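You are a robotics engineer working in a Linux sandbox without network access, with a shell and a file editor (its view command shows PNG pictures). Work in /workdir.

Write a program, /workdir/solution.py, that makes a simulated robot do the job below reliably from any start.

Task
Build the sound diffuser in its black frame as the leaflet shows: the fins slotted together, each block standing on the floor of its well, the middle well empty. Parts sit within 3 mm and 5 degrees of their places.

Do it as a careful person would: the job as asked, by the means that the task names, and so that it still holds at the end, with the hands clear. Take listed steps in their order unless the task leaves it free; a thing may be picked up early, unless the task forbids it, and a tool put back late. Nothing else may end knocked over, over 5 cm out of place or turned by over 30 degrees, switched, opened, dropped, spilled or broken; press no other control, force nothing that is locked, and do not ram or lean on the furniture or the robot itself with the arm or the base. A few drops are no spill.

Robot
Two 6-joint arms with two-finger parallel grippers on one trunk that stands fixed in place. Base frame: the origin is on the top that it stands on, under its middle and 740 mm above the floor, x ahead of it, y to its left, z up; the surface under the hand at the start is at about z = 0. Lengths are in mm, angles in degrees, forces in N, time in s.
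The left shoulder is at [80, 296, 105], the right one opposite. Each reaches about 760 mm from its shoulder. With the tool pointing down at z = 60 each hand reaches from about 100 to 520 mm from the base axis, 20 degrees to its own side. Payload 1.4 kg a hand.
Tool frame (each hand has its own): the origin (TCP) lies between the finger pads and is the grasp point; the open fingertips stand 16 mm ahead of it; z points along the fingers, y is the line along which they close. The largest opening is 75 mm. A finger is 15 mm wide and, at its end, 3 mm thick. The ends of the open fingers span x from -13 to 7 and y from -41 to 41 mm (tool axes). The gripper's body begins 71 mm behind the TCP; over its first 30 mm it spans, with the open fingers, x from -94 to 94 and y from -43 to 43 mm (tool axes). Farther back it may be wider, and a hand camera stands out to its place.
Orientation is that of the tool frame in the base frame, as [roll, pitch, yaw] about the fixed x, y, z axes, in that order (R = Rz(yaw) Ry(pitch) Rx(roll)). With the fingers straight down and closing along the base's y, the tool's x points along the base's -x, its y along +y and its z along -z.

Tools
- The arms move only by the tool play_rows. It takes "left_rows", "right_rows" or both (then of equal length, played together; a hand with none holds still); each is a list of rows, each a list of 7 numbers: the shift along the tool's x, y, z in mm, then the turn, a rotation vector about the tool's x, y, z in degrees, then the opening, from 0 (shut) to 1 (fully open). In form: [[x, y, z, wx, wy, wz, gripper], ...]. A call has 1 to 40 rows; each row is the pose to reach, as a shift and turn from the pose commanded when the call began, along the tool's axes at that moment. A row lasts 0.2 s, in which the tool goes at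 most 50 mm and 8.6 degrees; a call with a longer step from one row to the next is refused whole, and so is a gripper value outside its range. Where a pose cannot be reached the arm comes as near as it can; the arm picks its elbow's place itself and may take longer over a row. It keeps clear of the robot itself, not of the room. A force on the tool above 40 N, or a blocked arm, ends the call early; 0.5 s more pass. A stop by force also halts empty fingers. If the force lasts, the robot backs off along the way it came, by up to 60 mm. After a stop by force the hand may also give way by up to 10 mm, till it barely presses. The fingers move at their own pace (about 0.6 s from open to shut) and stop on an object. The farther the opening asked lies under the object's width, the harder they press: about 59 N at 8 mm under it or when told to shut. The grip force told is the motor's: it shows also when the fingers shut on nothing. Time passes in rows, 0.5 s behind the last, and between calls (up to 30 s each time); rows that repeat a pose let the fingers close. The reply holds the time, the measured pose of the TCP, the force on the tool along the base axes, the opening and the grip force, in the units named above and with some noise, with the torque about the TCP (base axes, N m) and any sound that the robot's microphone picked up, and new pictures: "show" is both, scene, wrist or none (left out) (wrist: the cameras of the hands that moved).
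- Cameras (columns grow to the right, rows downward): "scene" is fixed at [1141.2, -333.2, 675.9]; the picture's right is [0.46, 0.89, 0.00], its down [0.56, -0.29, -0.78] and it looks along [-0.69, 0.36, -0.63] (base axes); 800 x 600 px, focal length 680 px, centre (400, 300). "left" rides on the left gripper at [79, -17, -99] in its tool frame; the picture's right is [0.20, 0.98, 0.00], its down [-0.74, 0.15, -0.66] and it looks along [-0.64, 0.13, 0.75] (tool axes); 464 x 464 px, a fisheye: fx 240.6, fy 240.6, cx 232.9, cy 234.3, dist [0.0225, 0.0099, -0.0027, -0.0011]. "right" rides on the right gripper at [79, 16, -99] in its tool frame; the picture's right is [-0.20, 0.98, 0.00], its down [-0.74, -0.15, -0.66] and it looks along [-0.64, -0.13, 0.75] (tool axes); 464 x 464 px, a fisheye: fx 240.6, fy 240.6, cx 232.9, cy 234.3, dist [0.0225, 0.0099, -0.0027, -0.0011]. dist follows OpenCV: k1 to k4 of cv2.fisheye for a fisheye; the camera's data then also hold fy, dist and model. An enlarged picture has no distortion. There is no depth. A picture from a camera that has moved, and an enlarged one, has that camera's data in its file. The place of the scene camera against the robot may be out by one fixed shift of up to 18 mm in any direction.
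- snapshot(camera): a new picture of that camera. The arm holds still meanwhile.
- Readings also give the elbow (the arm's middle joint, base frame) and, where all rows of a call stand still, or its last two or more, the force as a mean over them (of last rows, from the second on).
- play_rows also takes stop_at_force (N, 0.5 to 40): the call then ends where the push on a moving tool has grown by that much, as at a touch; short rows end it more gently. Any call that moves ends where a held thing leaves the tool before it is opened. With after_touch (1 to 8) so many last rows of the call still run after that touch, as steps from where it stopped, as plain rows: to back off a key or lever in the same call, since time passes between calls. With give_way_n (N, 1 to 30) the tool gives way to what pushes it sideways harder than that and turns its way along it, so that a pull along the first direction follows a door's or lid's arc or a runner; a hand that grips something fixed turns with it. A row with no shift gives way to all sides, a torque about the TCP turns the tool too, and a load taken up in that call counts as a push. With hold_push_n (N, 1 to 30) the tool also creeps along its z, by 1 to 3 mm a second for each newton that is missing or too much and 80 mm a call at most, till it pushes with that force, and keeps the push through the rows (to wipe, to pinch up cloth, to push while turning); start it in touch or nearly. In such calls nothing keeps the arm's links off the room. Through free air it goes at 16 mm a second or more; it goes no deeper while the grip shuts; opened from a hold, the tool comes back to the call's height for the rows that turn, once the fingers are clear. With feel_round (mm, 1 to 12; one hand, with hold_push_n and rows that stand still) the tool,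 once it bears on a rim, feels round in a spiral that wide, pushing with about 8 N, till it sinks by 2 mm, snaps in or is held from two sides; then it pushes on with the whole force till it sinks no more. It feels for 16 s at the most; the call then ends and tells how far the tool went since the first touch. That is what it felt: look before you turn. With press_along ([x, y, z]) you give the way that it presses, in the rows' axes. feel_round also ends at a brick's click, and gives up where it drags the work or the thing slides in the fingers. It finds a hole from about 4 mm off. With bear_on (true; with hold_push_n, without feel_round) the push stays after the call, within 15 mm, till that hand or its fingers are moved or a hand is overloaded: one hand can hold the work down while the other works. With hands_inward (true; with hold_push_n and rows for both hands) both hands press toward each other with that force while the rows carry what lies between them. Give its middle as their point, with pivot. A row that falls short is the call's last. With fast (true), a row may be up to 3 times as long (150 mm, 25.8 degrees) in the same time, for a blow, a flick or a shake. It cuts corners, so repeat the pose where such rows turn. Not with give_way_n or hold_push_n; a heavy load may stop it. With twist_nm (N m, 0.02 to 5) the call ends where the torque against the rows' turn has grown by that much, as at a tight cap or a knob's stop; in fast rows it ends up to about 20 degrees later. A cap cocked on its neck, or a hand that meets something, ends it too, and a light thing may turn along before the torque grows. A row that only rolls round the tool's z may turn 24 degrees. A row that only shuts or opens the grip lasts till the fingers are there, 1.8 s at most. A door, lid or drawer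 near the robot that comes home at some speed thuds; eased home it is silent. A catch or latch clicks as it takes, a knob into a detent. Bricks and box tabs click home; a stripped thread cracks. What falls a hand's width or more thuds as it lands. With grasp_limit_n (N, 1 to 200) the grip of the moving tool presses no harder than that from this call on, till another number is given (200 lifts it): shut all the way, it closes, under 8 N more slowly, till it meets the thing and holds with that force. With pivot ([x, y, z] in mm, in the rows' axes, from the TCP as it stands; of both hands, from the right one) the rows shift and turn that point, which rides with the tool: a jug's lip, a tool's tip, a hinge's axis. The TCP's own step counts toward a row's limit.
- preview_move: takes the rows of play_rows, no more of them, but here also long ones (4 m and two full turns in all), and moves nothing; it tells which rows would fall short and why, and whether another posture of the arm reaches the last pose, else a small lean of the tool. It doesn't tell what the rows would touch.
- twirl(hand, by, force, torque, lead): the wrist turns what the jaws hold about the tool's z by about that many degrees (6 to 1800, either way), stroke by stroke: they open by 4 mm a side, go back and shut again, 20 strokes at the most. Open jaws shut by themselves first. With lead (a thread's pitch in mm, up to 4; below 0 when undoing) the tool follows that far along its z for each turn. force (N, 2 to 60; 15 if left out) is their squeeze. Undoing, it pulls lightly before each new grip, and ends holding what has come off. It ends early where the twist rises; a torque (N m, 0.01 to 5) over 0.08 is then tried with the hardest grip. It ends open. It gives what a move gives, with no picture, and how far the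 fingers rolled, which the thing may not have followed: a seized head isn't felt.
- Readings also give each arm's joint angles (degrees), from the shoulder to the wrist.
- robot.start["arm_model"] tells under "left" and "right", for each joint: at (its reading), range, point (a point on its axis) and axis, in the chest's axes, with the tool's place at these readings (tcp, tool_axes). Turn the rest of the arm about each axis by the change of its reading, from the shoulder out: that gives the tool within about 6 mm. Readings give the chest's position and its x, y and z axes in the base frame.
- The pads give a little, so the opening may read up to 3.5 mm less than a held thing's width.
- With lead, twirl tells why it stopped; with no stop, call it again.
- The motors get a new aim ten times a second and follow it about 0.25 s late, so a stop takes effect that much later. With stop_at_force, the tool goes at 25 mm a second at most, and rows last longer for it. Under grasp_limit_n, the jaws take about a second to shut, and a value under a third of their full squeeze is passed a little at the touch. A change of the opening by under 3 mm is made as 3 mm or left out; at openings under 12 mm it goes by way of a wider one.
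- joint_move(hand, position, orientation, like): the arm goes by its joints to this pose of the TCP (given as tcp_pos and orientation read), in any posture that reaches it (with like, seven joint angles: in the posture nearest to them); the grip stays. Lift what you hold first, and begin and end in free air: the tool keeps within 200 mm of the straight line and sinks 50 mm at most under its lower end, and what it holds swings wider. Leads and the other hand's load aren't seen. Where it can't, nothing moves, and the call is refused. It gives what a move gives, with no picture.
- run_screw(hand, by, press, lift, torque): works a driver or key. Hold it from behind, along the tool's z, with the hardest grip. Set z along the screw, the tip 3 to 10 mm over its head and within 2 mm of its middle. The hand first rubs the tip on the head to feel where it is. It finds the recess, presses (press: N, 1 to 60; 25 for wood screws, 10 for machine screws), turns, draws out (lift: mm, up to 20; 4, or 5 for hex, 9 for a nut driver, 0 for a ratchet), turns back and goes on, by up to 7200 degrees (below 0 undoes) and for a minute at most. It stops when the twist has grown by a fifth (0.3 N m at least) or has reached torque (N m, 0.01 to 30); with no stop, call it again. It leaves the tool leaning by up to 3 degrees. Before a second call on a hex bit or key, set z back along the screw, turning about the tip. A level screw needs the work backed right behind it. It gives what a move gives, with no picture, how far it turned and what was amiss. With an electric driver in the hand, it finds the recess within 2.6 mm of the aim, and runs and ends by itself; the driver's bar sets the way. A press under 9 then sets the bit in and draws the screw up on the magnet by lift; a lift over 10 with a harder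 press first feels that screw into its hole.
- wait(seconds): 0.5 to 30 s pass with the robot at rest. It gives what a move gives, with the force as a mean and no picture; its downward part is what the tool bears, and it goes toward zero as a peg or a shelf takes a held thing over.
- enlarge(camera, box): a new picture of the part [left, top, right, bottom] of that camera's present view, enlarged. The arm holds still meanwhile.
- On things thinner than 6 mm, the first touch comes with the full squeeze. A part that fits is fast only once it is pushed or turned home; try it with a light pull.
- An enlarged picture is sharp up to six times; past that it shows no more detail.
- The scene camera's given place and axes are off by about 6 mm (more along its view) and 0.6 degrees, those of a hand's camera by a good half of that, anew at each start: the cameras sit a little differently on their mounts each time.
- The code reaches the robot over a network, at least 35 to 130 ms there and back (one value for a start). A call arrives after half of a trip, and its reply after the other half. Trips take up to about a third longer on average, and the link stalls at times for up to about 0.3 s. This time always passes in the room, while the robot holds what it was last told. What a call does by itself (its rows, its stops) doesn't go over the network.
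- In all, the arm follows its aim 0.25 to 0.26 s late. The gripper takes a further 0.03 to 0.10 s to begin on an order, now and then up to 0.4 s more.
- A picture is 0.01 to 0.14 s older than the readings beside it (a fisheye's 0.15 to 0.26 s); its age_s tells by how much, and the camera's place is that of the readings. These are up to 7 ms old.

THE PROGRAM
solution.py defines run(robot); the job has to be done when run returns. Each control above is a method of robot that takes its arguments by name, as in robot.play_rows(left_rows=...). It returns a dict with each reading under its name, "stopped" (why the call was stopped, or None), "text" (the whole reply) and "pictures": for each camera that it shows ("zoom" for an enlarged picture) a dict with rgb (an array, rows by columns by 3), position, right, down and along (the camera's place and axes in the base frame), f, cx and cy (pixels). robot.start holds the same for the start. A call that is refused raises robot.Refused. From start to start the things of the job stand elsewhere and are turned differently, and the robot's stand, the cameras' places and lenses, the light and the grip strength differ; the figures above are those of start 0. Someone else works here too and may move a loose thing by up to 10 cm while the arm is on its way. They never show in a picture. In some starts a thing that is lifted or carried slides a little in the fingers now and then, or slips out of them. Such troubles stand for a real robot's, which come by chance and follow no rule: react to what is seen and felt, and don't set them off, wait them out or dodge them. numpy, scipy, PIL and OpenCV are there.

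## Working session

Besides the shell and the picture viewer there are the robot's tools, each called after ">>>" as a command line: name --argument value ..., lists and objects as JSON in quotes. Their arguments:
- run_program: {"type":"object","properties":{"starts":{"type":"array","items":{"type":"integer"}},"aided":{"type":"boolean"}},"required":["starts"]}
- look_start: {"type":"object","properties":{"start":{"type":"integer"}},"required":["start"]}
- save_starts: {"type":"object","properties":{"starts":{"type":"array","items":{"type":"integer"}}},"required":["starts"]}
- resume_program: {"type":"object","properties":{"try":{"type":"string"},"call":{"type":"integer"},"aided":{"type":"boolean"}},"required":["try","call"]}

Start 0 reads:
t: 0.0
left_tcp_pos: [299.6, 242.2, 122.7]
left_orientation: [-179.4, -0.2, 179.8]
left_ft_force: [-0.1, -0.6, 0.2]
left_ft_torque: [0.05, 0.01, 0.01]
left_finger_gap: 75.1
left_gripper_force: 0.1
left_joint angles: [11.2, 3.8, 0.0, 101.3, 75.0, 89.4, 11.0]
left_elbow: [96.9, 292.9, 367.8]
right_tcp_pos: [398.7, -294.7, 121.2]
right_orientation: [179.4, -1.1, 179.8]
right_ft_force: [0.7, 0.5, -1.1]
right_ft_torque: [0.02, -0.08, -0.03]
right_finger_gap: 75.1
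right_gripper_force: 0.1
right_joint angles: [0.5, 26.0, 0.0, 73.6, 81.4, 89.4, 0.6]
right_elbow: [195.9, -299.2, 342.1]
chest position: [0.0, 0.0, 105.0]
chest axes: [[1.0, 0.0, 0.0], [0.0, 1.0, 0.0], [0.0, 0.0, 1.0]]
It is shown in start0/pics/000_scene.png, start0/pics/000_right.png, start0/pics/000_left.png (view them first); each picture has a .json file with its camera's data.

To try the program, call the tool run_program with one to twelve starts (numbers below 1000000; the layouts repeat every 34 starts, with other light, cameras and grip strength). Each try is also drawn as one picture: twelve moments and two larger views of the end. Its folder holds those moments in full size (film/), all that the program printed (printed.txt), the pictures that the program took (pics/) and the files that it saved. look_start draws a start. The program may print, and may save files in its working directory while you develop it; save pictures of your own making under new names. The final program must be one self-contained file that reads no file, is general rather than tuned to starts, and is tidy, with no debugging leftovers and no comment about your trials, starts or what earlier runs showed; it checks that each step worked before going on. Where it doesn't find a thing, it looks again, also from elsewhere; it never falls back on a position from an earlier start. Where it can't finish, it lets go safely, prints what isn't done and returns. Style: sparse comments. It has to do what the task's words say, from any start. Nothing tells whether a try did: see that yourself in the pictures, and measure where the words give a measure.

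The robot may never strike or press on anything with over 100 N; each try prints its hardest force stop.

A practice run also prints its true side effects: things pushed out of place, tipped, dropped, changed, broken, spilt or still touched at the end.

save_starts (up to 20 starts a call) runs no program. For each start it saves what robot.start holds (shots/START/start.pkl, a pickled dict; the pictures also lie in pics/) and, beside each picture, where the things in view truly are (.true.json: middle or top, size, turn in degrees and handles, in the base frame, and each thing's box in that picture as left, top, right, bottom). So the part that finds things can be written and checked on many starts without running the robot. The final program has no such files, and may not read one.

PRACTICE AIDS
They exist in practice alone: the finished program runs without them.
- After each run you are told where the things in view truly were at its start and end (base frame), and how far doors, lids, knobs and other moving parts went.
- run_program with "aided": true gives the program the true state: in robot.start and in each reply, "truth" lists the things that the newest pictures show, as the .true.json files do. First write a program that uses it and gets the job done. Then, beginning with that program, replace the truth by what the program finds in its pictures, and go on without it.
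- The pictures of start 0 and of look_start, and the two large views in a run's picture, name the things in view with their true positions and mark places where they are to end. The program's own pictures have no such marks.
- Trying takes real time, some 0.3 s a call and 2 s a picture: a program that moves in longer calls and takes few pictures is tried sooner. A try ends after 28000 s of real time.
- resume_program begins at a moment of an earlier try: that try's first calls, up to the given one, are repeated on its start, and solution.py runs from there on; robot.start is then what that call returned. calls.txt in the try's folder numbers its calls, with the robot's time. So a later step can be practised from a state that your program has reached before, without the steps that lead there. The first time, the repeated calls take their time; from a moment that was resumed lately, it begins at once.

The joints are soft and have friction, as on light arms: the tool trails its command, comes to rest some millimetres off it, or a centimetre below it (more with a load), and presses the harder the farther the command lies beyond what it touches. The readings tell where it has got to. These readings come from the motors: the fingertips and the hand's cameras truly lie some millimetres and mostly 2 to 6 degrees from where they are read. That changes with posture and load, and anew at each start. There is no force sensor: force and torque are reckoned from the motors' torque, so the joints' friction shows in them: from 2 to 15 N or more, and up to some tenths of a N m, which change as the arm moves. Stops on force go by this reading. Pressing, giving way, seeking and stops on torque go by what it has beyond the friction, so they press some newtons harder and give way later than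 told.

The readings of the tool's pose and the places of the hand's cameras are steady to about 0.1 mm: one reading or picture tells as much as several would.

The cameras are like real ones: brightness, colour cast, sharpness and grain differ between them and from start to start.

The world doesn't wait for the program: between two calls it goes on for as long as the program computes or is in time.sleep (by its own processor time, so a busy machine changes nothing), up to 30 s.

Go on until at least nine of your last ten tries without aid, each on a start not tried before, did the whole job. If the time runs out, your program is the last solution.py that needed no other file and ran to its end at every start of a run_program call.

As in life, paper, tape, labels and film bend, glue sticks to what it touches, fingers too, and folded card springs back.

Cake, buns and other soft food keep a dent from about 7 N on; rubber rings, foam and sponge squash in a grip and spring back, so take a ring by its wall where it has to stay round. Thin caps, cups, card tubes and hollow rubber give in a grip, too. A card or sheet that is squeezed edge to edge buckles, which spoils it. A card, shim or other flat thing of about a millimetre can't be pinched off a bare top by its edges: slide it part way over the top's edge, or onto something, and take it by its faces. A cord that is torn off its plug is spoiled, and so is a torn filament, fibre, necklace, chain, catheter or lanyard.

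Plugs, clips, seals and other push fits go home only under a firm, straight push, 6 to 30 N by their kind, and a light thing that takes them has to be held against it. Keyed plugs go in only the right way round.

```bash
cd /workdir; ls -laR . | head -50; cat start0/pics/*.json; nproc; free -g; python3 -c "import cv2, numpy, scipy; print(cv2.__version__, numpy.__version__, scipy.__version__)"
```

```text
.:
total 16
drwxr-xr-x  4 agent agent 4096 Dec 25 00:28 .
drwxr-xr-x 22 root  root  4096 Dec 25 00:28 ..
drwxr-xr-x  2 agent agent 4096 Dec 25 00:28 pics
drwxr-xr-x  3 agent agent 4096 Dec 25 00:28 start0

./pics:
total 8
drwxr-xr-x 2 agent agent 4096 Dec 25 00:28 .
drwxr-xr-x 4 agent agent 4096 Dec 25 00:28 ..

./start0:
total 12
drwxr-xr-x 3 agent agent 4096 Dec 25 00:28 .
drwxr-xr-x 4 agent agent 4096 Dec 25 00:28 ..
drwxr-xr-x 2 agent agent 4096 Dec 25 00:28 pics

./start0/pics:
total 1288
drwxr-xr-x 2 agent agent   4096 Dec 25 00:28 .
drwxr-xr-x 3 agent agent   4096 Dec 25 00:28 ..
-rw-r--r-- 1 agent agent    272 Jan  1  1970 000_left.json
-rw-r--r-- 1 agent agent 303614 Jan  1  1970 000_left.png
-rw-r--r-- 1 agent agent    273 Jan  1  1970 000_right.json
-rw-r--r-- 1 agent agent 321223 Jan  1  1970 000_right.png
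-rw-r--r-- 1 agent agent    195 Jan  1  1970 000_scene.json
-rw-r--r-- 1 agent agent 665030 Jan  1  1970 000_scene.png
{"position": [220.1, 228.1, 222.7], "right": [-0.2003, 0.9797, -0.0107], "down": [0.7406, 0.1586, 0.653], "along": [0.6414, 0.1229, -0.7573], "f": 240.6, "cx": 232.9, "cy": 234.3, "fy": 240.6, "dist": [0.0225, 0.0099, -0.0027, -0.0011], "model": "fisheye", "age_s": 0.212}{"position": [321.8, -280.1, 221.2], "right": [0.206, 0.9785, 0.0058], "down": [0.7499, -0.1616, 0.6415], "along": [0.6287, -0.1278, -0.7671], "f": 240.6, "cx": 232.9, "cy": 234.3, "fy": 240.6, "dist": [0.0225, 0.0099, -0.0027, -0.0011], "model": "fisheye", "age_s": 0.183}{"position": [1141.2, -333.2, 675.9], "right": [0.4635, 0.8861, 0.0], "down": [0.5583, -0.292, -0.7765], "along": [-0.6881, 0.3599, -0.6301], "f": 679.6, "cx": 400.0, "cy": 300.0, "age_s": 0.043}2
               total        used        free      shared  buff/cache   available
Mem:               3           0           3           0           0           3
Swap:              0           0           0
4.12.0 2.3.5 1.16.1
```

View /workdir/start0/pics/000_scene.png

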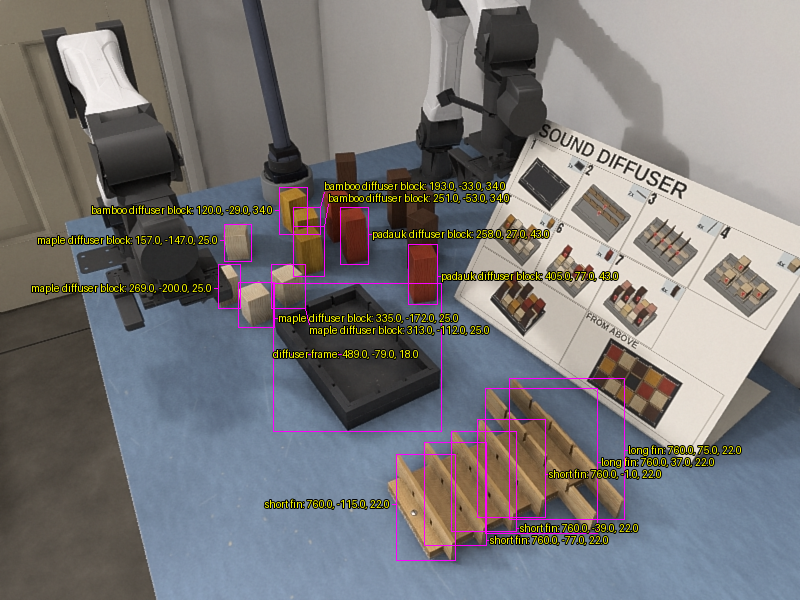

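View /workdir/start0/pics/000_right.png

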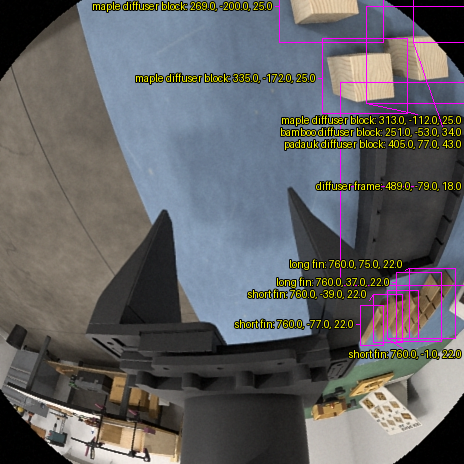

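View /workdir/start0/pics/000_left.png

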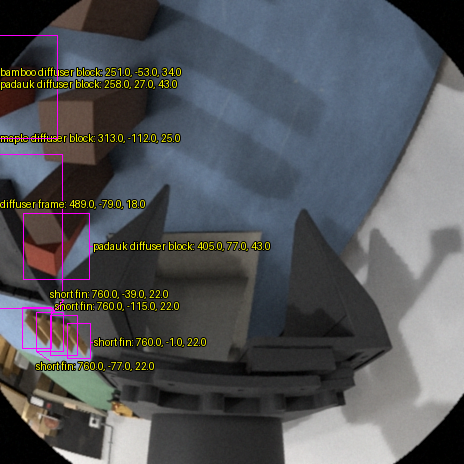

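>>> save_starts --starts '[0,1,2,3,4,5,6,7,8,9,10,11,12,13,14,15,16,17,18,19]'

```text
shots/0: start.pkl, pics/000_scene.true.json, pics/000_right.true.json, pics/000_left.true.json
shots/1: start.pkl, pics/000_scene.true.json, pics/000_right.true.json, pics/000_left.true.json
shots/2: start.pkl, pics/000_scene.true.json, pics/000_right.true.json, pics/000_left.true.json
shots/3: start.pkl, pics/000_scene.true.json, pics/000_right.true.json, pics/000_left.true.json
shots/4: start.pkl, pics/000_scene.true.json, pics/000_right.true.json, pics/000_left.true.json
shots/5: start.pkl, pics/000_scene.true.json, pics/000_right.true.json, pics/000_left.true.json
shots/6: start.pkl, pics/000_scene.true.json, pics/000_right.true.json, pics/000_left.true.json
shots/7: start.pkl, pics/000_scene.true.json, pics/000_right.true.json, pics/000_left.true.json
start 8: the simulator could not run this start; take another
shots/9: start.pkl, pics/000_scene.true.json, pics/000_right.true.json, pics/000_left.true.json
shots/10: start.pkl, pics/000_scene.true.json, pics/000_right.true.json, pics/000_left.true.json
shots/11: start.pkl, pics/000_scene.true.json, pics/000_right.true.json, pics/000_left.true.json
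shots/12: start.pkl, pics/000_scene.true.json, pics/000_right.true.json, pics/000_left.true.json
shots/13: start.pkl, pics/000_scene.true.json, pics/000_right.true.json, pics/000_left.true.json
shots/14: start.pkl, pics/000_scene.true.json, pics/000_right.true.json, pics/000_left.true.json
shots/15: start.pkl, pics/000_scene.true.json, pics/000_right.true.json, pics/000_left.true.json
shots/16: start.pkl, pics/000_scene.true.json, pics/000_right.true.json, pics/000_left.true.json
shots/17: start.pkl, pics/000_scene.true.json, pics/000_right.true.json, pics/000_left.true.json
shots/18: start.pkl, pics/000_scene.true.json, pics/000_right.true.json, pics/000_left.true.json
shots/19: start.pkl, pics/000_scene.true.json, pics/000_right.true.json, pics/000_left.true.json
```

>>> look_start --start 1

```text
t: 0.0
left_tcp_pos: [298.9, 242.5, 127.6]
left_orientation: [-179.4, -0.5, 179.8]
left_ft_force: [-0.6, 0.6, 0.7]
left_ft_torque: [0.02, -0.01, 0.0]
left_finger_gap: 74.9
left_gripper_force: 0.1
left_joint angles: [11.1, 3.9, 0.0, 100.1, 76.4, 89.3, 11.0]
left_elbow: [97.0, 293.0, 368.1]
right_tcp_pos: [396.5, -294.9, 128.2]
right_orientation: [179.5, -1.4, 179.9]
right_ft_force: [0.1, 0.7, 0.5]
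right_ft_torque: [0.01, 0.02, 0.02]
right_finger_gap: 74.9
right_gripper_force: 0.0
right_joint angles: [0.5, 25.9, 0.0, 72.1, 83.3, 89.5, 0.6]
right_elbow: [196.0, -299.1, 342.2]
chest position: [-0.1, -0.1, 105.0]
chest axes: [[1.0, 0.0, 0.0], [0.0, 1.0, 0.0], [0.0, 0.0, 1.0]]
pictures: runs/002_start1/pics/000_scene.png, runs/002_start1/pics/000_right.png, runs/002_start1/pics/000_left.png
```

>>> save_starts --starts '[20,21,22,23,24,25,26,27,28,29,30,31,32,33,34,42]'

```text
shots/20: start.pkl, pics/000_scene.true.json, pics/000_right.true.json, pics/000_left.true.json
shots/21: start.pkl, pics/000_scene.true.json, pics/000_right.true.json, pics/000_left.true.json
shots/22: start.pkl, pics/000_scene.true.json, pics/000_right.true.json, pics/000_left.true.json
shots/23: start.pkl, pics/000_scene.true.json, pics/000_right.true.json, pics/000_left.true.json
shots/24: start.pkl, pics/000_scene.true.json, pics/000_right.true.json, pics/000_left.true.json
shots/25: start.pkl, pics/000_scene.true.json, pics/000_right.true.json, pics/000_left.true.json
shots/26: start.pkl, pics/000_scene.true.json, pics/000_right.true.json, pics/000_left.true.json
shots/27: start.pkl, pics/000_scene.true.json, pics/000_right.true.json, pics/000_left.true.json
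shots/28: start.pkl, pics/000_scene.true.json, pics/000_right.true.json, pics/000_left.true.json
shots/29: start.pkl, pics/000_scene.true.json, pics/000_right.true.json, pics/000_left.true.json
shots/30: start.pkl, pics/000_scene.true.json, pics/000_right.true.json, pics/000_left.true.json
start 31: the simulator could not run this start; take another
shots/32: start.pkl, pics/000_scene.true.json, pics/000_right.true.json, pics/000_left.true.json
shots/33: start.pkl, pics/000_scene.true.json, pics/000_right.true.json, pics/000_left.true.json
shots/34: start.pkl, pics/000_scene.true.json, pics/000_right.true.json, pics/000_left.true.json
start 42: the simulator could not run this start; take another
```

```bash
cd /workdir; ls shots/0 shots/0/pics; cat shots/0/pics/000_scene.true.json; python3 -c "
import pickle
d=pickle.load(open('shots/0/start.pkl','rb'))
for k,v in d.items():
    if k=='pictures':
        for c,p in v.items(): print(c,{a:(b if a!='rgb' else b.shape) for a,b in p.items()})
    else: print(k,':',v)
"
```

```text
shots/0:
pics
start.pkl

shots/0/pics:
000_left.json
000_left.png
000_left.true.json
000_right.json
000_right.png
000_right.true.json
000_scene.json
000_scene.png
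000_scene.true.json
{"time_s": 0.0, "things": [{"name": "diffuser frame", "centre": [489.0, -79.0, 18.0], "size": [225.0, 143.0, 36.0], "yaw": 5.0, "tilt": 0, "foot_top_z": [0.0, 36.0], "box": [273, 283, 441, 431]}, {"name": "long fin", "centre": [760.0, 37.0, 22.0], "size": [210.0, 4.0, 34.0], "yaw": 0.0, "tilt": 0, "foot_top_z": [5.0, 39.0], "box": [485, 388, 597, 533]}, {"name": "long fin", "centre": [760.0, 75.0, 22.0], "size": [210.0, 4.0, 34.0], "yaw": 0.0, "tilt": 0, "foot_top_z": [5.0, 39.0], "box": [509, 378, 624, 519]}, {"name": "short fin", "centre": [760.0, -115.0, 22.0], "size": [128.0, 4.0, 34.0], "yaw": 0.0, "tilt": 0, "foot_top_z": [5.0, 39.0], "box": [396, 454, 455, 560]}, {"name": "short fin", "centre": [760.0, -77.0, 22.0], "size": [128.0, 4.0, 34.0], "yaw": 0.0, "tilt": 0, "foot_top_z": [5.0, 39.0], "box": [424, 442, 486, 545]}, {"name": "short fin", "centre": [760.0, -39.0, 22.0], "size": [128.0, 4.0, 34.0], "yaw": 0.0, "tilt": 0, "foot_top_z": [5.0, 39.0], "box": [451, 431, 516, 531]}, {"name": "short fin", "centre": [760.0, -1.0, 22.0], "size": [128.0, 4.0, 34.0], "yaw": 0.0, "tilt": 0, "foot_top_z": [5.0, 39.0], "box": [477, 419, 545, 517]}, {"name": "maple diffuser block", "centre": [335.0, -172.0, 25.0], "size": [36.0, 36.0, 50.0], "yaw": 7.0, "tilt": 0, "foot_top_z": [0.0, 50.0], "box": [238, 282, 274, 327]}, {"name": "maple diffuser block", "centre": [269.0, -200.0, 25.0], "size": [36.0, 36.0, 50.0], "yaw": 3.0, "tilt": 0, "foot_top_z": [0.0, 50.0], "box": [218, 264, 240, 308]}, {"name": "maple diffuser block", "centre": [157.0, -147.0, 25.0], "size": [36.0, 36.0, 50.0], "yaw": -20.0, "tilt": 0, "foot_top_z": [0.0, 50.0], "box": [224, 224, 251, 261]}, {"name": "maple diffuser block", "centre": [313.0, -112.0, 25.0], "size": [36.0, 36.0, 50.0],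 "yaw": 12.0, "tilt": 0, "foot_top_z": [0.0, 50.0], "box": [271, 264, 305, 308]}, {"name": "bamboo diffuser block", "centre": [251.0, -53.0, 34.0], "size": [36.0, 36.0, 68.0], "yaw": 0.0, "tilt": 0, "foot_top_z": [0.0, 68.0], "box": [293, 226, 324, 276]}, {"name": "bamboo diffuser block", "centre": [193.0, -33.0, 34.0], "size": [36.0, 36.0, 68.0], "yaw": -8.0, "tilt": 0, "foot_top_z": [0.0, 68.0], "box": [293, 207, 320, 234]}, {"name": "bamboo diffuser block", "centre": [120.0, -29.0, 34.0], "size": [36.0, 36.0, 68.0], "yaw": 9.0, "tilt": 0, "foot_top_z": [0.0, 68.0], "box": [279, 187, 307, 234]}, {"name": "padauk diffuser block", "centre": [405.0, 77.0, 43.0], "size": [36.0, 36.0, 86.0], "yaw": -14.0, "tilt": 0, "foot_top_z": [0.0, 86.0], "box": [408, 244, 437, 304]}, {"name": "padauk diffuser block", "centre": [258.0, 27.0, 43.0], "size": [36.0, 36.0, 86.0], "yaw": -8.0, "tilt": 0, "foot_top_z": [0.0, 86.0], "box": [340, 207, 368, 264]}]}stopped : None
text : t: 0.0
left_tcp_pos: [299.6, 242.2, 122.7]
left_orientation: [-179.4, -0.2, 179.8]
left_ft_force: [-0.1, -0.6, 0.2]
left_ft_torque: [0.05, 0.01, 0.01]
left_finger_gap: 75.1
left_gripper_force: 0.1
left_joint angles: [11.2, 3.8, 0.0, 101.3, 75.0, 89.4, 11.0]
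left_elbow: [96.9, 292.9, 367.8]
right_tcp_pos: [398.7, -294.7, 121.2]
right_orientation: [179.4, -1.1, 179.8]
right_ft_force: [0.7, 0.5, -1.1]
right_ft_torque: [0.02, -0.08, -0.03]
right_finger_gap: 75.1
right_gripper_force: 0.1
right_joint angles: [0.5, 26.0, 0.0, 73.6, 81.4, 89.4, 0.6]
right_elbow: [195.9, -299.2, 342.1]
chest position: [0.0, 0.0, 105.0]
chest axes: [[1.0, 0.0, 0.0], [0.0, 1.0, 0.0], [0.0, 0.0, 1.0]]
t : 0.0
left_tcp_pos : [299.6, 242.2, 122.7]
left_orientation : [-179.4, -0.2, 179.8]
left_ft_force : [-0.1, -0.6, 0.2]
left_ft_torque : [0.05, 0.01, 0.01]
left_finger_gap : 75.1
left_gripper_force : 0.1
left_joint angles : [11.2, 3.8, 0.0, 101.3, 75.0, 89.4, 11.0]
left_elbow : [96.9, 292.9, 367.8]
right_tcp_pos : [398.7, -294.7, 121.2]
right_orientation : [179.4, -1.1, 179.8]
right_ft_force : [0.7, 0.5, -1.1]
right_ft_torque : [0.02, -0.08, -0.03]
right_finger_gap : 75.1
right_gripper_force : 0.1
right_joint angles : [0.5, 26.0, 0.0, 73.6, 81.4, 89.4, 0.6]
right_elbow : [195.9, -299.2, 342.1]
chest position : [0.0, 0.0, 105.0]
chest axes : [[1.0, 0.0, 0.0], [0.0, 1.0, 0.0], [0.0, 0.0, 1.0]]
scene {'position': array([1141.2, -333.2,  675.9]), 'right': array([0.4635, 0.8861, 0.    ]), 'down': array([ 0.5583, -0.292 , -0.7765]), 'along': array([-0.6881,  0.3599, -0.6301]), 'f': 679.6, 'cx': 400.0, 'cy': 300.0, 'age_s': 0.043, 'rgb': (600, 800, 3)}
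right {'position': array([ 321.8, -280.1,  221.2]), 'right': array([0.206 , 0.9785, 0.0058]), 'down': array([ 0.7499, -0.1616,  0.6415]), 'along': array([ 0.6287, -0.1278, -0.7671]), 'f': 240.6, 'cx': 232.9, 'cy': 234.3, 'fy': 240.6, 'dist': array([ 0.0225,  0.0099, -0.0027, -0.0011]), 'model': 'fisheye', 'age_s': 0.183, 'rgb': (464, 464, 3)}
left {'position': array([220.1, 228.1, 222.7]), 'right': array([-0.2003,  0.9797, -0.0107]), 'down': array([0.7406, 0.1586, 0.653 ]), 'along': array([ 0.6414,  0.1229, -0.7573]), 'f': 240.6, 'cx': 232.9, 'cy': 234.3, 'fy': 240.6, 'dist': array([ 0.0225,  0.0099, -0.0027, -0.0011]), 'model': 'fisheye', 'age_s': 0.212, 'rgb': (464, 464, 3)}
arm_model : {'left': {'at': [11.18, 3.78, 0.0, 101.26, 75.02, 89.38, 11.03], 'range': [[-148.0, 173.0], [-88.0, 118.0], [0.0, 0.0], [2.0, 175.0], [-88.0, 88.0], [2.0, 178.0], [-118.0, 118.0]], 'point': [[60.0, 300.0, -40.9], [79.6, 296.1, 0.0], [79.6, 296.1, 0.0], [96.7, 292.7, 263.5], [344.1, 243.8, 257.8], [382.8, 236.2, 183.8], [343.9, 243.5, 148.5]], 'axis': [[0.0, 0.0, -1.0], [0.1939, 0.981, 0.0], [0.0, 0.0, 0.0], [0.1939, 0.981, 0.0], [0.1939, 0.981, 0.0], [0.981, -0.1939, -0.0011], [0.0032, 0.0103, 0.9999]], 'slides': [False, False, False, False, False, False, False], 'tcp': [299.5, 242.3, 17.6], 'tool_axes': [[-1.0, 0.0026, 0.0031], [0.0026, 0.9999, -0.0103], [-0.0032, -0.0103, -0.9999]]}, 'right': {'at': [0.47, 26.02, 0.0, 73.6, 81.45, 89.38, 0.64], 'range': [[-148.0, 173.0], [-88.0, 118.0], [0.0, 0.0], [2.0, 175.0], [-88.0, 88.0], [2.0, 178.0], [-118.0, 118.0]], 'point': [[60.0, -300.0, -40.9], [80.0, -299.8, 0.0], [80.0, -299.8, 0.0], [195.8, -298.9, 237.3], [447.4, -296.8, 255.5], [485.5, -296.5, 180.8], [445.3, -296.5, 146.2]], 'axis': [[0.0, 0.0, 1.0], [-0.0082, 1.0, 0.0], [0.0, 0.0,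 0.0], [-0.0082, 1.0, 0.0], [-0.0082, 1.0, 0.0], [-0.9998, -0.0082, 0.0185], [-0.0186, 0.0106, -0.9998]], 'slides': [False, False, False, False, False, False, False], 'tcp': [398.9, -295.0, 16.1], 'tool_axes': [[-0.9998, 0.0029, 0.0187], [0.0031, 0.9999, 0.0105], [-0.0186, 0.0106, -0.9998]]}}
```

View /workdir/runs/002_start1/pics/000_scene.png

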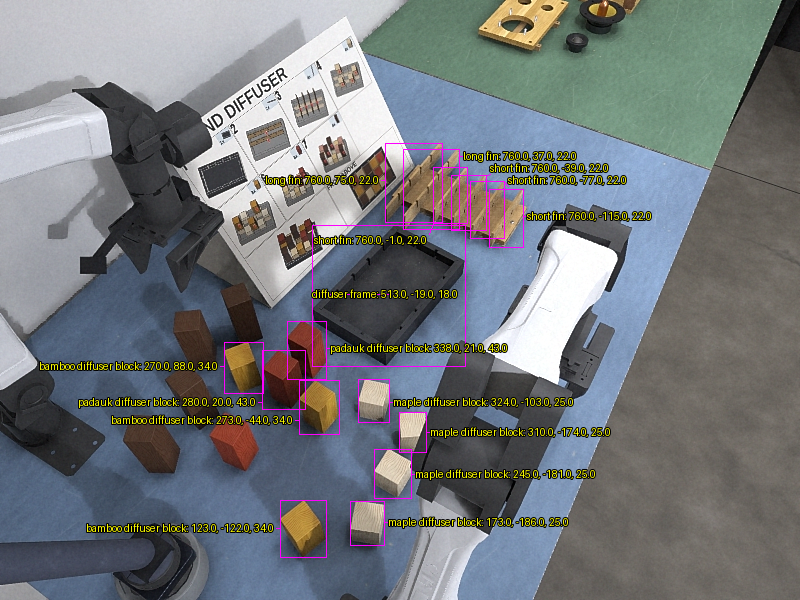

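```bash
cd /workdir; mkdir -p tmp; cat > tmp/mont.py <<'E'
import pickle,glob,json,numpy as np,cv2,os
S=sorted(int(s) for s in os.listdir('shots') if os.path.exists(f'shots/{s}/start.pkl'))
ims=[]
for s in S:
    d=pickle.load(open(f'shots/{s}/start.pkl','rb'))
    p=d['pictures']['scene']
    im=p['rgb'][:,:,::-1].copy()
    cv2.putText(im,str(s),(10,40),0,1.3,(0,255,0),3)
    ims.append(im)
    T=json.load(open(f'shots/{s}/pics/000_scene.true.json'))['things']
    fr=[t for t in T if 'frame' in t['name']]
    fins=[(t['name'][0],t['centre'][:2],t['yaw']) for t in T if 'fin' in t['name']]
    print(s,p['position'],p['f'],p['rgb'].shape,fr[0]['centre'] if fr else None,fr[0]['yaw'] if fr else None,fins[:3],len(T), d['left_tcp_pos'],d['right_tcp_pos'],d['chest position'])
for k in range(0,len(ims),6):
    g=ims[k:k+6]
    while len(g)<6: g.append(np.zeros_like(ims[0]))
    M=np.vstack([np.hstack(g[:3]),np.hstack(g[3:])])
    cv2.imwrite(f'tmp/m{k//6}.jpg',cv2.resize(M,None,fx=0.8,fy=0.8,interpolation=cv2.INTER_AREA),[1,90])
E
python3 tmp/mont.py
```

```text
0 [1141.2 -333.2  675.9] 679.6 (600, 800, 3) [489.0, -79.0, 18.0] 5.0 [('l', [760.0, 37.0], 0.0), ('l', [760.0, 75.0], 0.0), ('s', [760.0, -115.0], 0.0)] 16 [299.6, 242.2, 122.7] [398.7, -294.7, 121.2] [0.0, 0.0, 105.0]
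1 [ -23.7 -341.3  826.6] 625.1 (600, 800, 3) [513.0, -19.0, 18.0] -5.0 [('l', [760.0, 37.0], 0.0), ('l', [760.0, 75.0], 0.0), ('s', [760.0, -115.0], 0.0)] 16 [298.9, 242.5, 127.6] [396.5, -294.9, 128.2] [-0.1, -0.1, 105.0]
2 [ 872.6 -343.8  874.1] 580.0 (600, 800, 3) [499.0, -57.0, 18.0] -24.0 [('l', [760.0, 37.0], 0.0), ('l', [760.0, 75.0], 0.0), ('s', [760.0, -115.0], 0.0)] 16 [305.1, 295.3, 134.0] [398.2, -294.3, 120.9] [0.0, -0.3, 105.0]
3 [ -68.3 -222.5  858.3] 585.4 (600, 800, 3) [515.0, -78.0, 18.0] -8.0 [('l', [760.0, 37.0], 0.0), ('l', [760.0, 75.0], 0.0), ('s', [760.0, -115.0], 0.0)] 16 [387.4, 221.1, 134.0] [398.8, -294.2, 120.9] [0.0, -0.1, 105.1]
4 [ -95.2 -303.1  795.1] 626.6 (600, 800, 3) [490.0, -86.0, 18.0] 8.0 [('l', [760.0, 37.0], 0.0), ('l', [760.0, 75.0], 0.0), ('s', [760.0, -115.0], 0.0)] 16 [292.7, 373.5, 133.1] [398.9, -294.3, 120.6] [0.0, 0.1, 105.0]
5 [1075.4 -402.8  676.7] 678.3 (600, 800, 3) [489.0, -33.0, 18.0] -2.0 [('l', [760.0, 37.0], 0.0), ('l', [760.0, 75.0], 0.0), ('s', [760.0, -115.0], 0.0)] 16 [293.0, 375.8, 121.5] [398.4, -295.1, 120.8] [0.0, 0.1, 105.1]
6 [1040.4 -417.9  731.3] 672.8 (600, 800, 3) [495.0, -100.0, 18.0] 0.0 [('l', [760.0, 37.0], 0.0), ('l', [760.0, 75.0], 0.0), ('s', [760.0, -115.0], 0.0)] 16 [294.6, 373.8, 122.9] [399.4, -295.3, 121.0] [-0.2, 0.1, 104.8]
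7 [1161.6 -535.4 1061. ] 824.2 (600, 800, 3) [512.0, -30.0, 18.0] 9.0 [('l', [760.0, 37.0], 0.0), ('l', [760.0, 75.0], 0.0), ('s', [760.0, -115.0], 0.0)] 16 [297.9, 243.4, 135.1] [397.2, -295.0, 129.1] [0.1, -0.0, 105.1]
9 [1218.9 -258.1  936.3] 653.1 (600, 800, 3) [542.0, -76.0, 18.0] 6.0 [('l', [760.0, 35.0], 0.0), ('l', [761.0, 77.0], 0.0), ('s', [760.0, -115.0], 0.0)] 16 [398.3, 294.3, 115.8] [398.3, -294.2, 120.6] [0.0, 0.1, 104.9]
10 [ 920.2 -425.8  799.3] 673.6 (600, 800, 3) [522.0, -17.0, 18.0] 1.0 [('l', [760.0, 37.0], 0.0), ('l', [760.0, 75.0], 0.0), ('s', [760.0, -115.0], 0.0)] 16 [302.0, 295.4, 142.7] [398.8, -294.2, 123.9] [-0.0, 0.2, 105.1]
11 [1062.2 -387.8  715.7] 651.7 (600, 800, 3) [498.0, -49.0, 18.0] -18.0 [('l', [760.0, 37.0], 0.0), ('l', [760.0, 75.0], 0.0), ('s', [760.0, -115.0], 0.0)] 16 [388.6, 220.4, 126.6] [398.3, -294.5, 120.9] [0.1, 0.0, 105.0]
12 [1127.8 -332.3 1209.8] 821.2 (600, 800, 3) [516.0, -17.0, 18.0] -3.0 [('l', [760.0, 37.0], 0.0), ('l', [760.0, 75.0], 0.0), ('s', [760.0, -115.0], 0.0)] 16 [305.4, 295.4, 127.3] [399.8, -295.0, 119.7] [-0.0, -0.1, 105.0]
13 [1183.5 -266.3  612.5] 675.7 (600, 800, 3) [504.0, -54.0, 18.0] -11.0 [('l', [760.0, 37.0], 0.0), ('l', [760.0, 75.0], 0.0), ('s', [760.0, -115.0], 0.0)] 16 [306.5, 296.4, 132.3] [398.5, -295.1, 121.1] [0.2, -0.2, 105.0]
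14 [-114.  -125.9  840.9] 588.9 (600, 800, 3) [495.0, -33.0, 18.0] 2.0 [('l', [760.0, 37.0], 0.0), ('l', [760.0, 75.0], 0.0), ('s', [760.0, -115.0], 0.0)] 16 [388.2, 220.7, 129.3] [399.0, -294.3, 119.6] [-0.1, -0.0, 105.0]
15 [1149.  -200.5  744.2] 637.5 (600, 800, 3) [526.0, -79.0, 18.0] 4.0 [('l', [760.0, 37.0], 0.0), ('l', [760.0, 75.0], 0.0), ('s', [760.0, -115.0], 0.0)] 16 [286.3, 374.7, 118.0] [397.8, -294.4, 120.4] [0.2, 0.0, 104.8]
16 [ 910.9 -402.5  882.5] 663.6 (600, 800, 3) [502.0, -71.0, 18.0] 9.0 [('l', [760.0, 37.0], 0.0), ('l', [760.0, 75.0], 0.0), ('s', [760.0, -115.0], 0.0)] 16 [299.2, 242.7, 128.6] [399.1, -295.0, 121.1] [0.0, -0.1, 105.1]
17 [-206.9 -139.   715.9] 609.0 (600, 800, 3) [521.0, -17.0, 18.0] 2.0 [('l', [760.0, 37.0], 0.0), ('l', [760.0, 75.0], 0.0), ('s', [760.0, -115.0], 0.0)] 16 [302.4, 299.7, 291.5] [398.6, -295.1, 125.4] [-0.1, 0.0, 105.2]
18 [1192.5  -77.7  673.7] 615.1 (600, 800, 3) [502.0, -93.0, 18.0] 5.0 [('l', [760.0, 37.0], 0.0), ('l', [760.0, 75.0], 0.0), ('s', [760.0, -115.0], 0.0)] 16 [304.8, 295.2, 138.5] [399.1, -294.4, 120.7] [-0.1, 0.0, 105.0]
19 [1092.3 -447.6 1161.6] 824.2 (600, 800, 3) [504.0, -17.0, 18.0] 11.0 [('l', [760.0, 37.0], 0.0), ('l', [760.0, 75.0], 0.0), ('s', [760.0, -115.0], 0.0)] 16 [389.5, 217.9, 116.1] [398.1, -295.0, 120.9] [-0.0, -0.1, 104.9]
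20 [ 957.3 -445.6  778.9] 693.9 (600, 800, 3) [502.0, -65.0, 18.0] -7.0 [('l', [760.0, 37.0], 0.0), ('l', [760.0, 75.0], 0.0), ('s', [760.0, -115.0], 0.0)] 16 [298.6, 242.5, 127.9] [399.1, -294.9, 120.7] [0.1, 0.1, 104.9]
21 [-136.7 -179.9  800.6] 611.1 (600, 800, 3) [513.0, -79.0, 18.0] 7.0 [('l', [760.0, 37.0], 0.0), ('l', [760.0, 75.0], 0.0), ('s', [760.0, -115.0], 0.0)] 16 [388.6, 220.5, 123.1] [397.3, -295.0, 127.7] [-0.0, 0.1, 105.0]
22 [1712.3 -347.1 1180.6] 824.2 (600, 800, 3) [503.0, -37.0, 18.0] 11.0 [('l', [760.0, 37.0], 0.0), ('l', [760.0, 75.0], 0.0), ('s', [760.0, -115.0], 0.0)] 16 [299.7, 242.5, 117.9] [398.1, -294.6, 120.3] [-0.1, 0.1, 105.0]
23 [1071.9 -149.5  870.4] 639.6 (600, 800, 3) [497.0, -11.0, 18.0] 1.0 [('l', [760.0, 37.0], 0.0), ('l', [760.0, 75.0], 0.0), ('s', [760.0, -115.0], 0.0)] 16 [295.4, 373.8, 121.2] [398.7, -294.9, 121.1] [-0.0, 0.1, 104.9]
24 [1350.  -464.7  932.3] 824.2 (600, 800, 3) [501.0, -98.0, 18.0] 7.0 [('l', [760.0, 37.0], 0.0), ('l', [760.0, 75.0], 0.0), ('s', [760.0, -115.0], 0.0)] 16 [296.6, 377.5, 121.0] [399.1, -295.3, 120.3] [-0.0, 0.0, 105.0]
25 [1181.7 -191.7  663.8] 650.4 (600, 800, 3) [510.0, -97.0, 18.0] 21.0 [('l', [760.0, 37.0], 0.0), ('l', [760.0, 75.0], 0.0), ('s', [760.0, -115.0], 0.0)] 16 [301.4, 242.2, 116.1] [400.3, -294.8, 120.2] [0.1, 0.1, 105.1]
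26 [-218.8 -266.6  711.9] 603.3 (600, 800, 3) [511.0, -12.0, 18.0] -3.0 [('l', [760.0, 37.0], 0.0), ('l', [760.0, 75.0], 0.0), ('s', [760.0, -115.0], 0.0)] 16 [388.7, 221.0, 125.9] [399.4, -295.1, 121.3] [0.0, -0.0, 104.9]
27 [1165.6 -342.4  621.8] 681.9 (600, 800, 3) [503.0, -92.0, 18.0] -6.0 [('l', [760.0, 37.0], 0.0), ('l', [760.0, 75.0], 0.0), ('s', [760.0, -115.0], 0.0)] 16 [384.2, 221.3, 140.1] [399.6, -294.7, 120.6] [-0.0, 0.1, 105.0]
28 [-261.7  -98.5  637. ] 664.3 (600, 800, 3) [499.0, -29.0, 18.0] 8.0 [('l', [760.0, 37.0], 0.0), ('l', [760.0, 75.0], 0.0), ('s', [760.0, -115.0], 0.0)] 16 [389.2, 216.5, 130.6] [399.0, -294.6, 124.6] [-0.1, -0.0, 105.0]
29 [1187.6 -200.8  650.3] 643.3 (600, 800, 3) [495.0, -22.0, 18.0] -16.0 [('l', [760.0, 37.0], 0.0), ('l', [760.0, 75.0], 0.0), ('s', [760.0, -115.0], 0.0)] 16 [295.1, 374.3, 118.4] [398.8, -295.7, 120.9] [0.0, 0.2, 105.1]
30 [1135.  -324.   696.3] 665.0 (600, 800, 3) [508.0, -58.0, 18.0] -5.0 [('l', [760.0, 37.0], 0.0), ('l', [760.0, 75.0], 0.0), ('s', [760.0, -115.0], 0.0)] 16 [291.8, 377.7, 132.5] [397.7, -294.6, 127.8] [-0.0, 0.0, 105.1]
32 [1005.1 -302.1  805.4] 613.0 (600, 800, 3) [518.0, -51.0, 18.0] -2.0 [('l', [760.0, 37.0], 0.0), ('l', [760.0, 75.0], 0.0), ('s', [760.0, -115.0], 0.0)] 16 [313.7, 296.4, 127.3] [393.8, -294.8, 129.1] [-0.0, 0.1, 105.1]
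33 [ 960.1 -302.   843.6] 640.9 (600, 800, 3) [512.0, -11.0, 18.0] -3.0 [('l', [760.0, 37.0], 0.0), ('l', [760.0, 75.0], 0.0), ('s', [760.0, -115.0], 0.0)] 16 [306.0, 295.8, 134.4] [394.7, -295.0, 125.3] [-0.1, 0.1, 105.0]
34 [1473.6 -456.8 1403.5] 824.2 (600, 800, 3) [489.0, -79.0, 18.0] 5.0 [('l', [760.0, 37.0], 0.0), ('l', [760.0, 75.0], 0.0), ('s', [760.0, -115.0], 0.0)] 16 [299.5, 242.3, 122.7] [398.7, -294.7, 121.0] [0.0, 0.0, 105.0]
```

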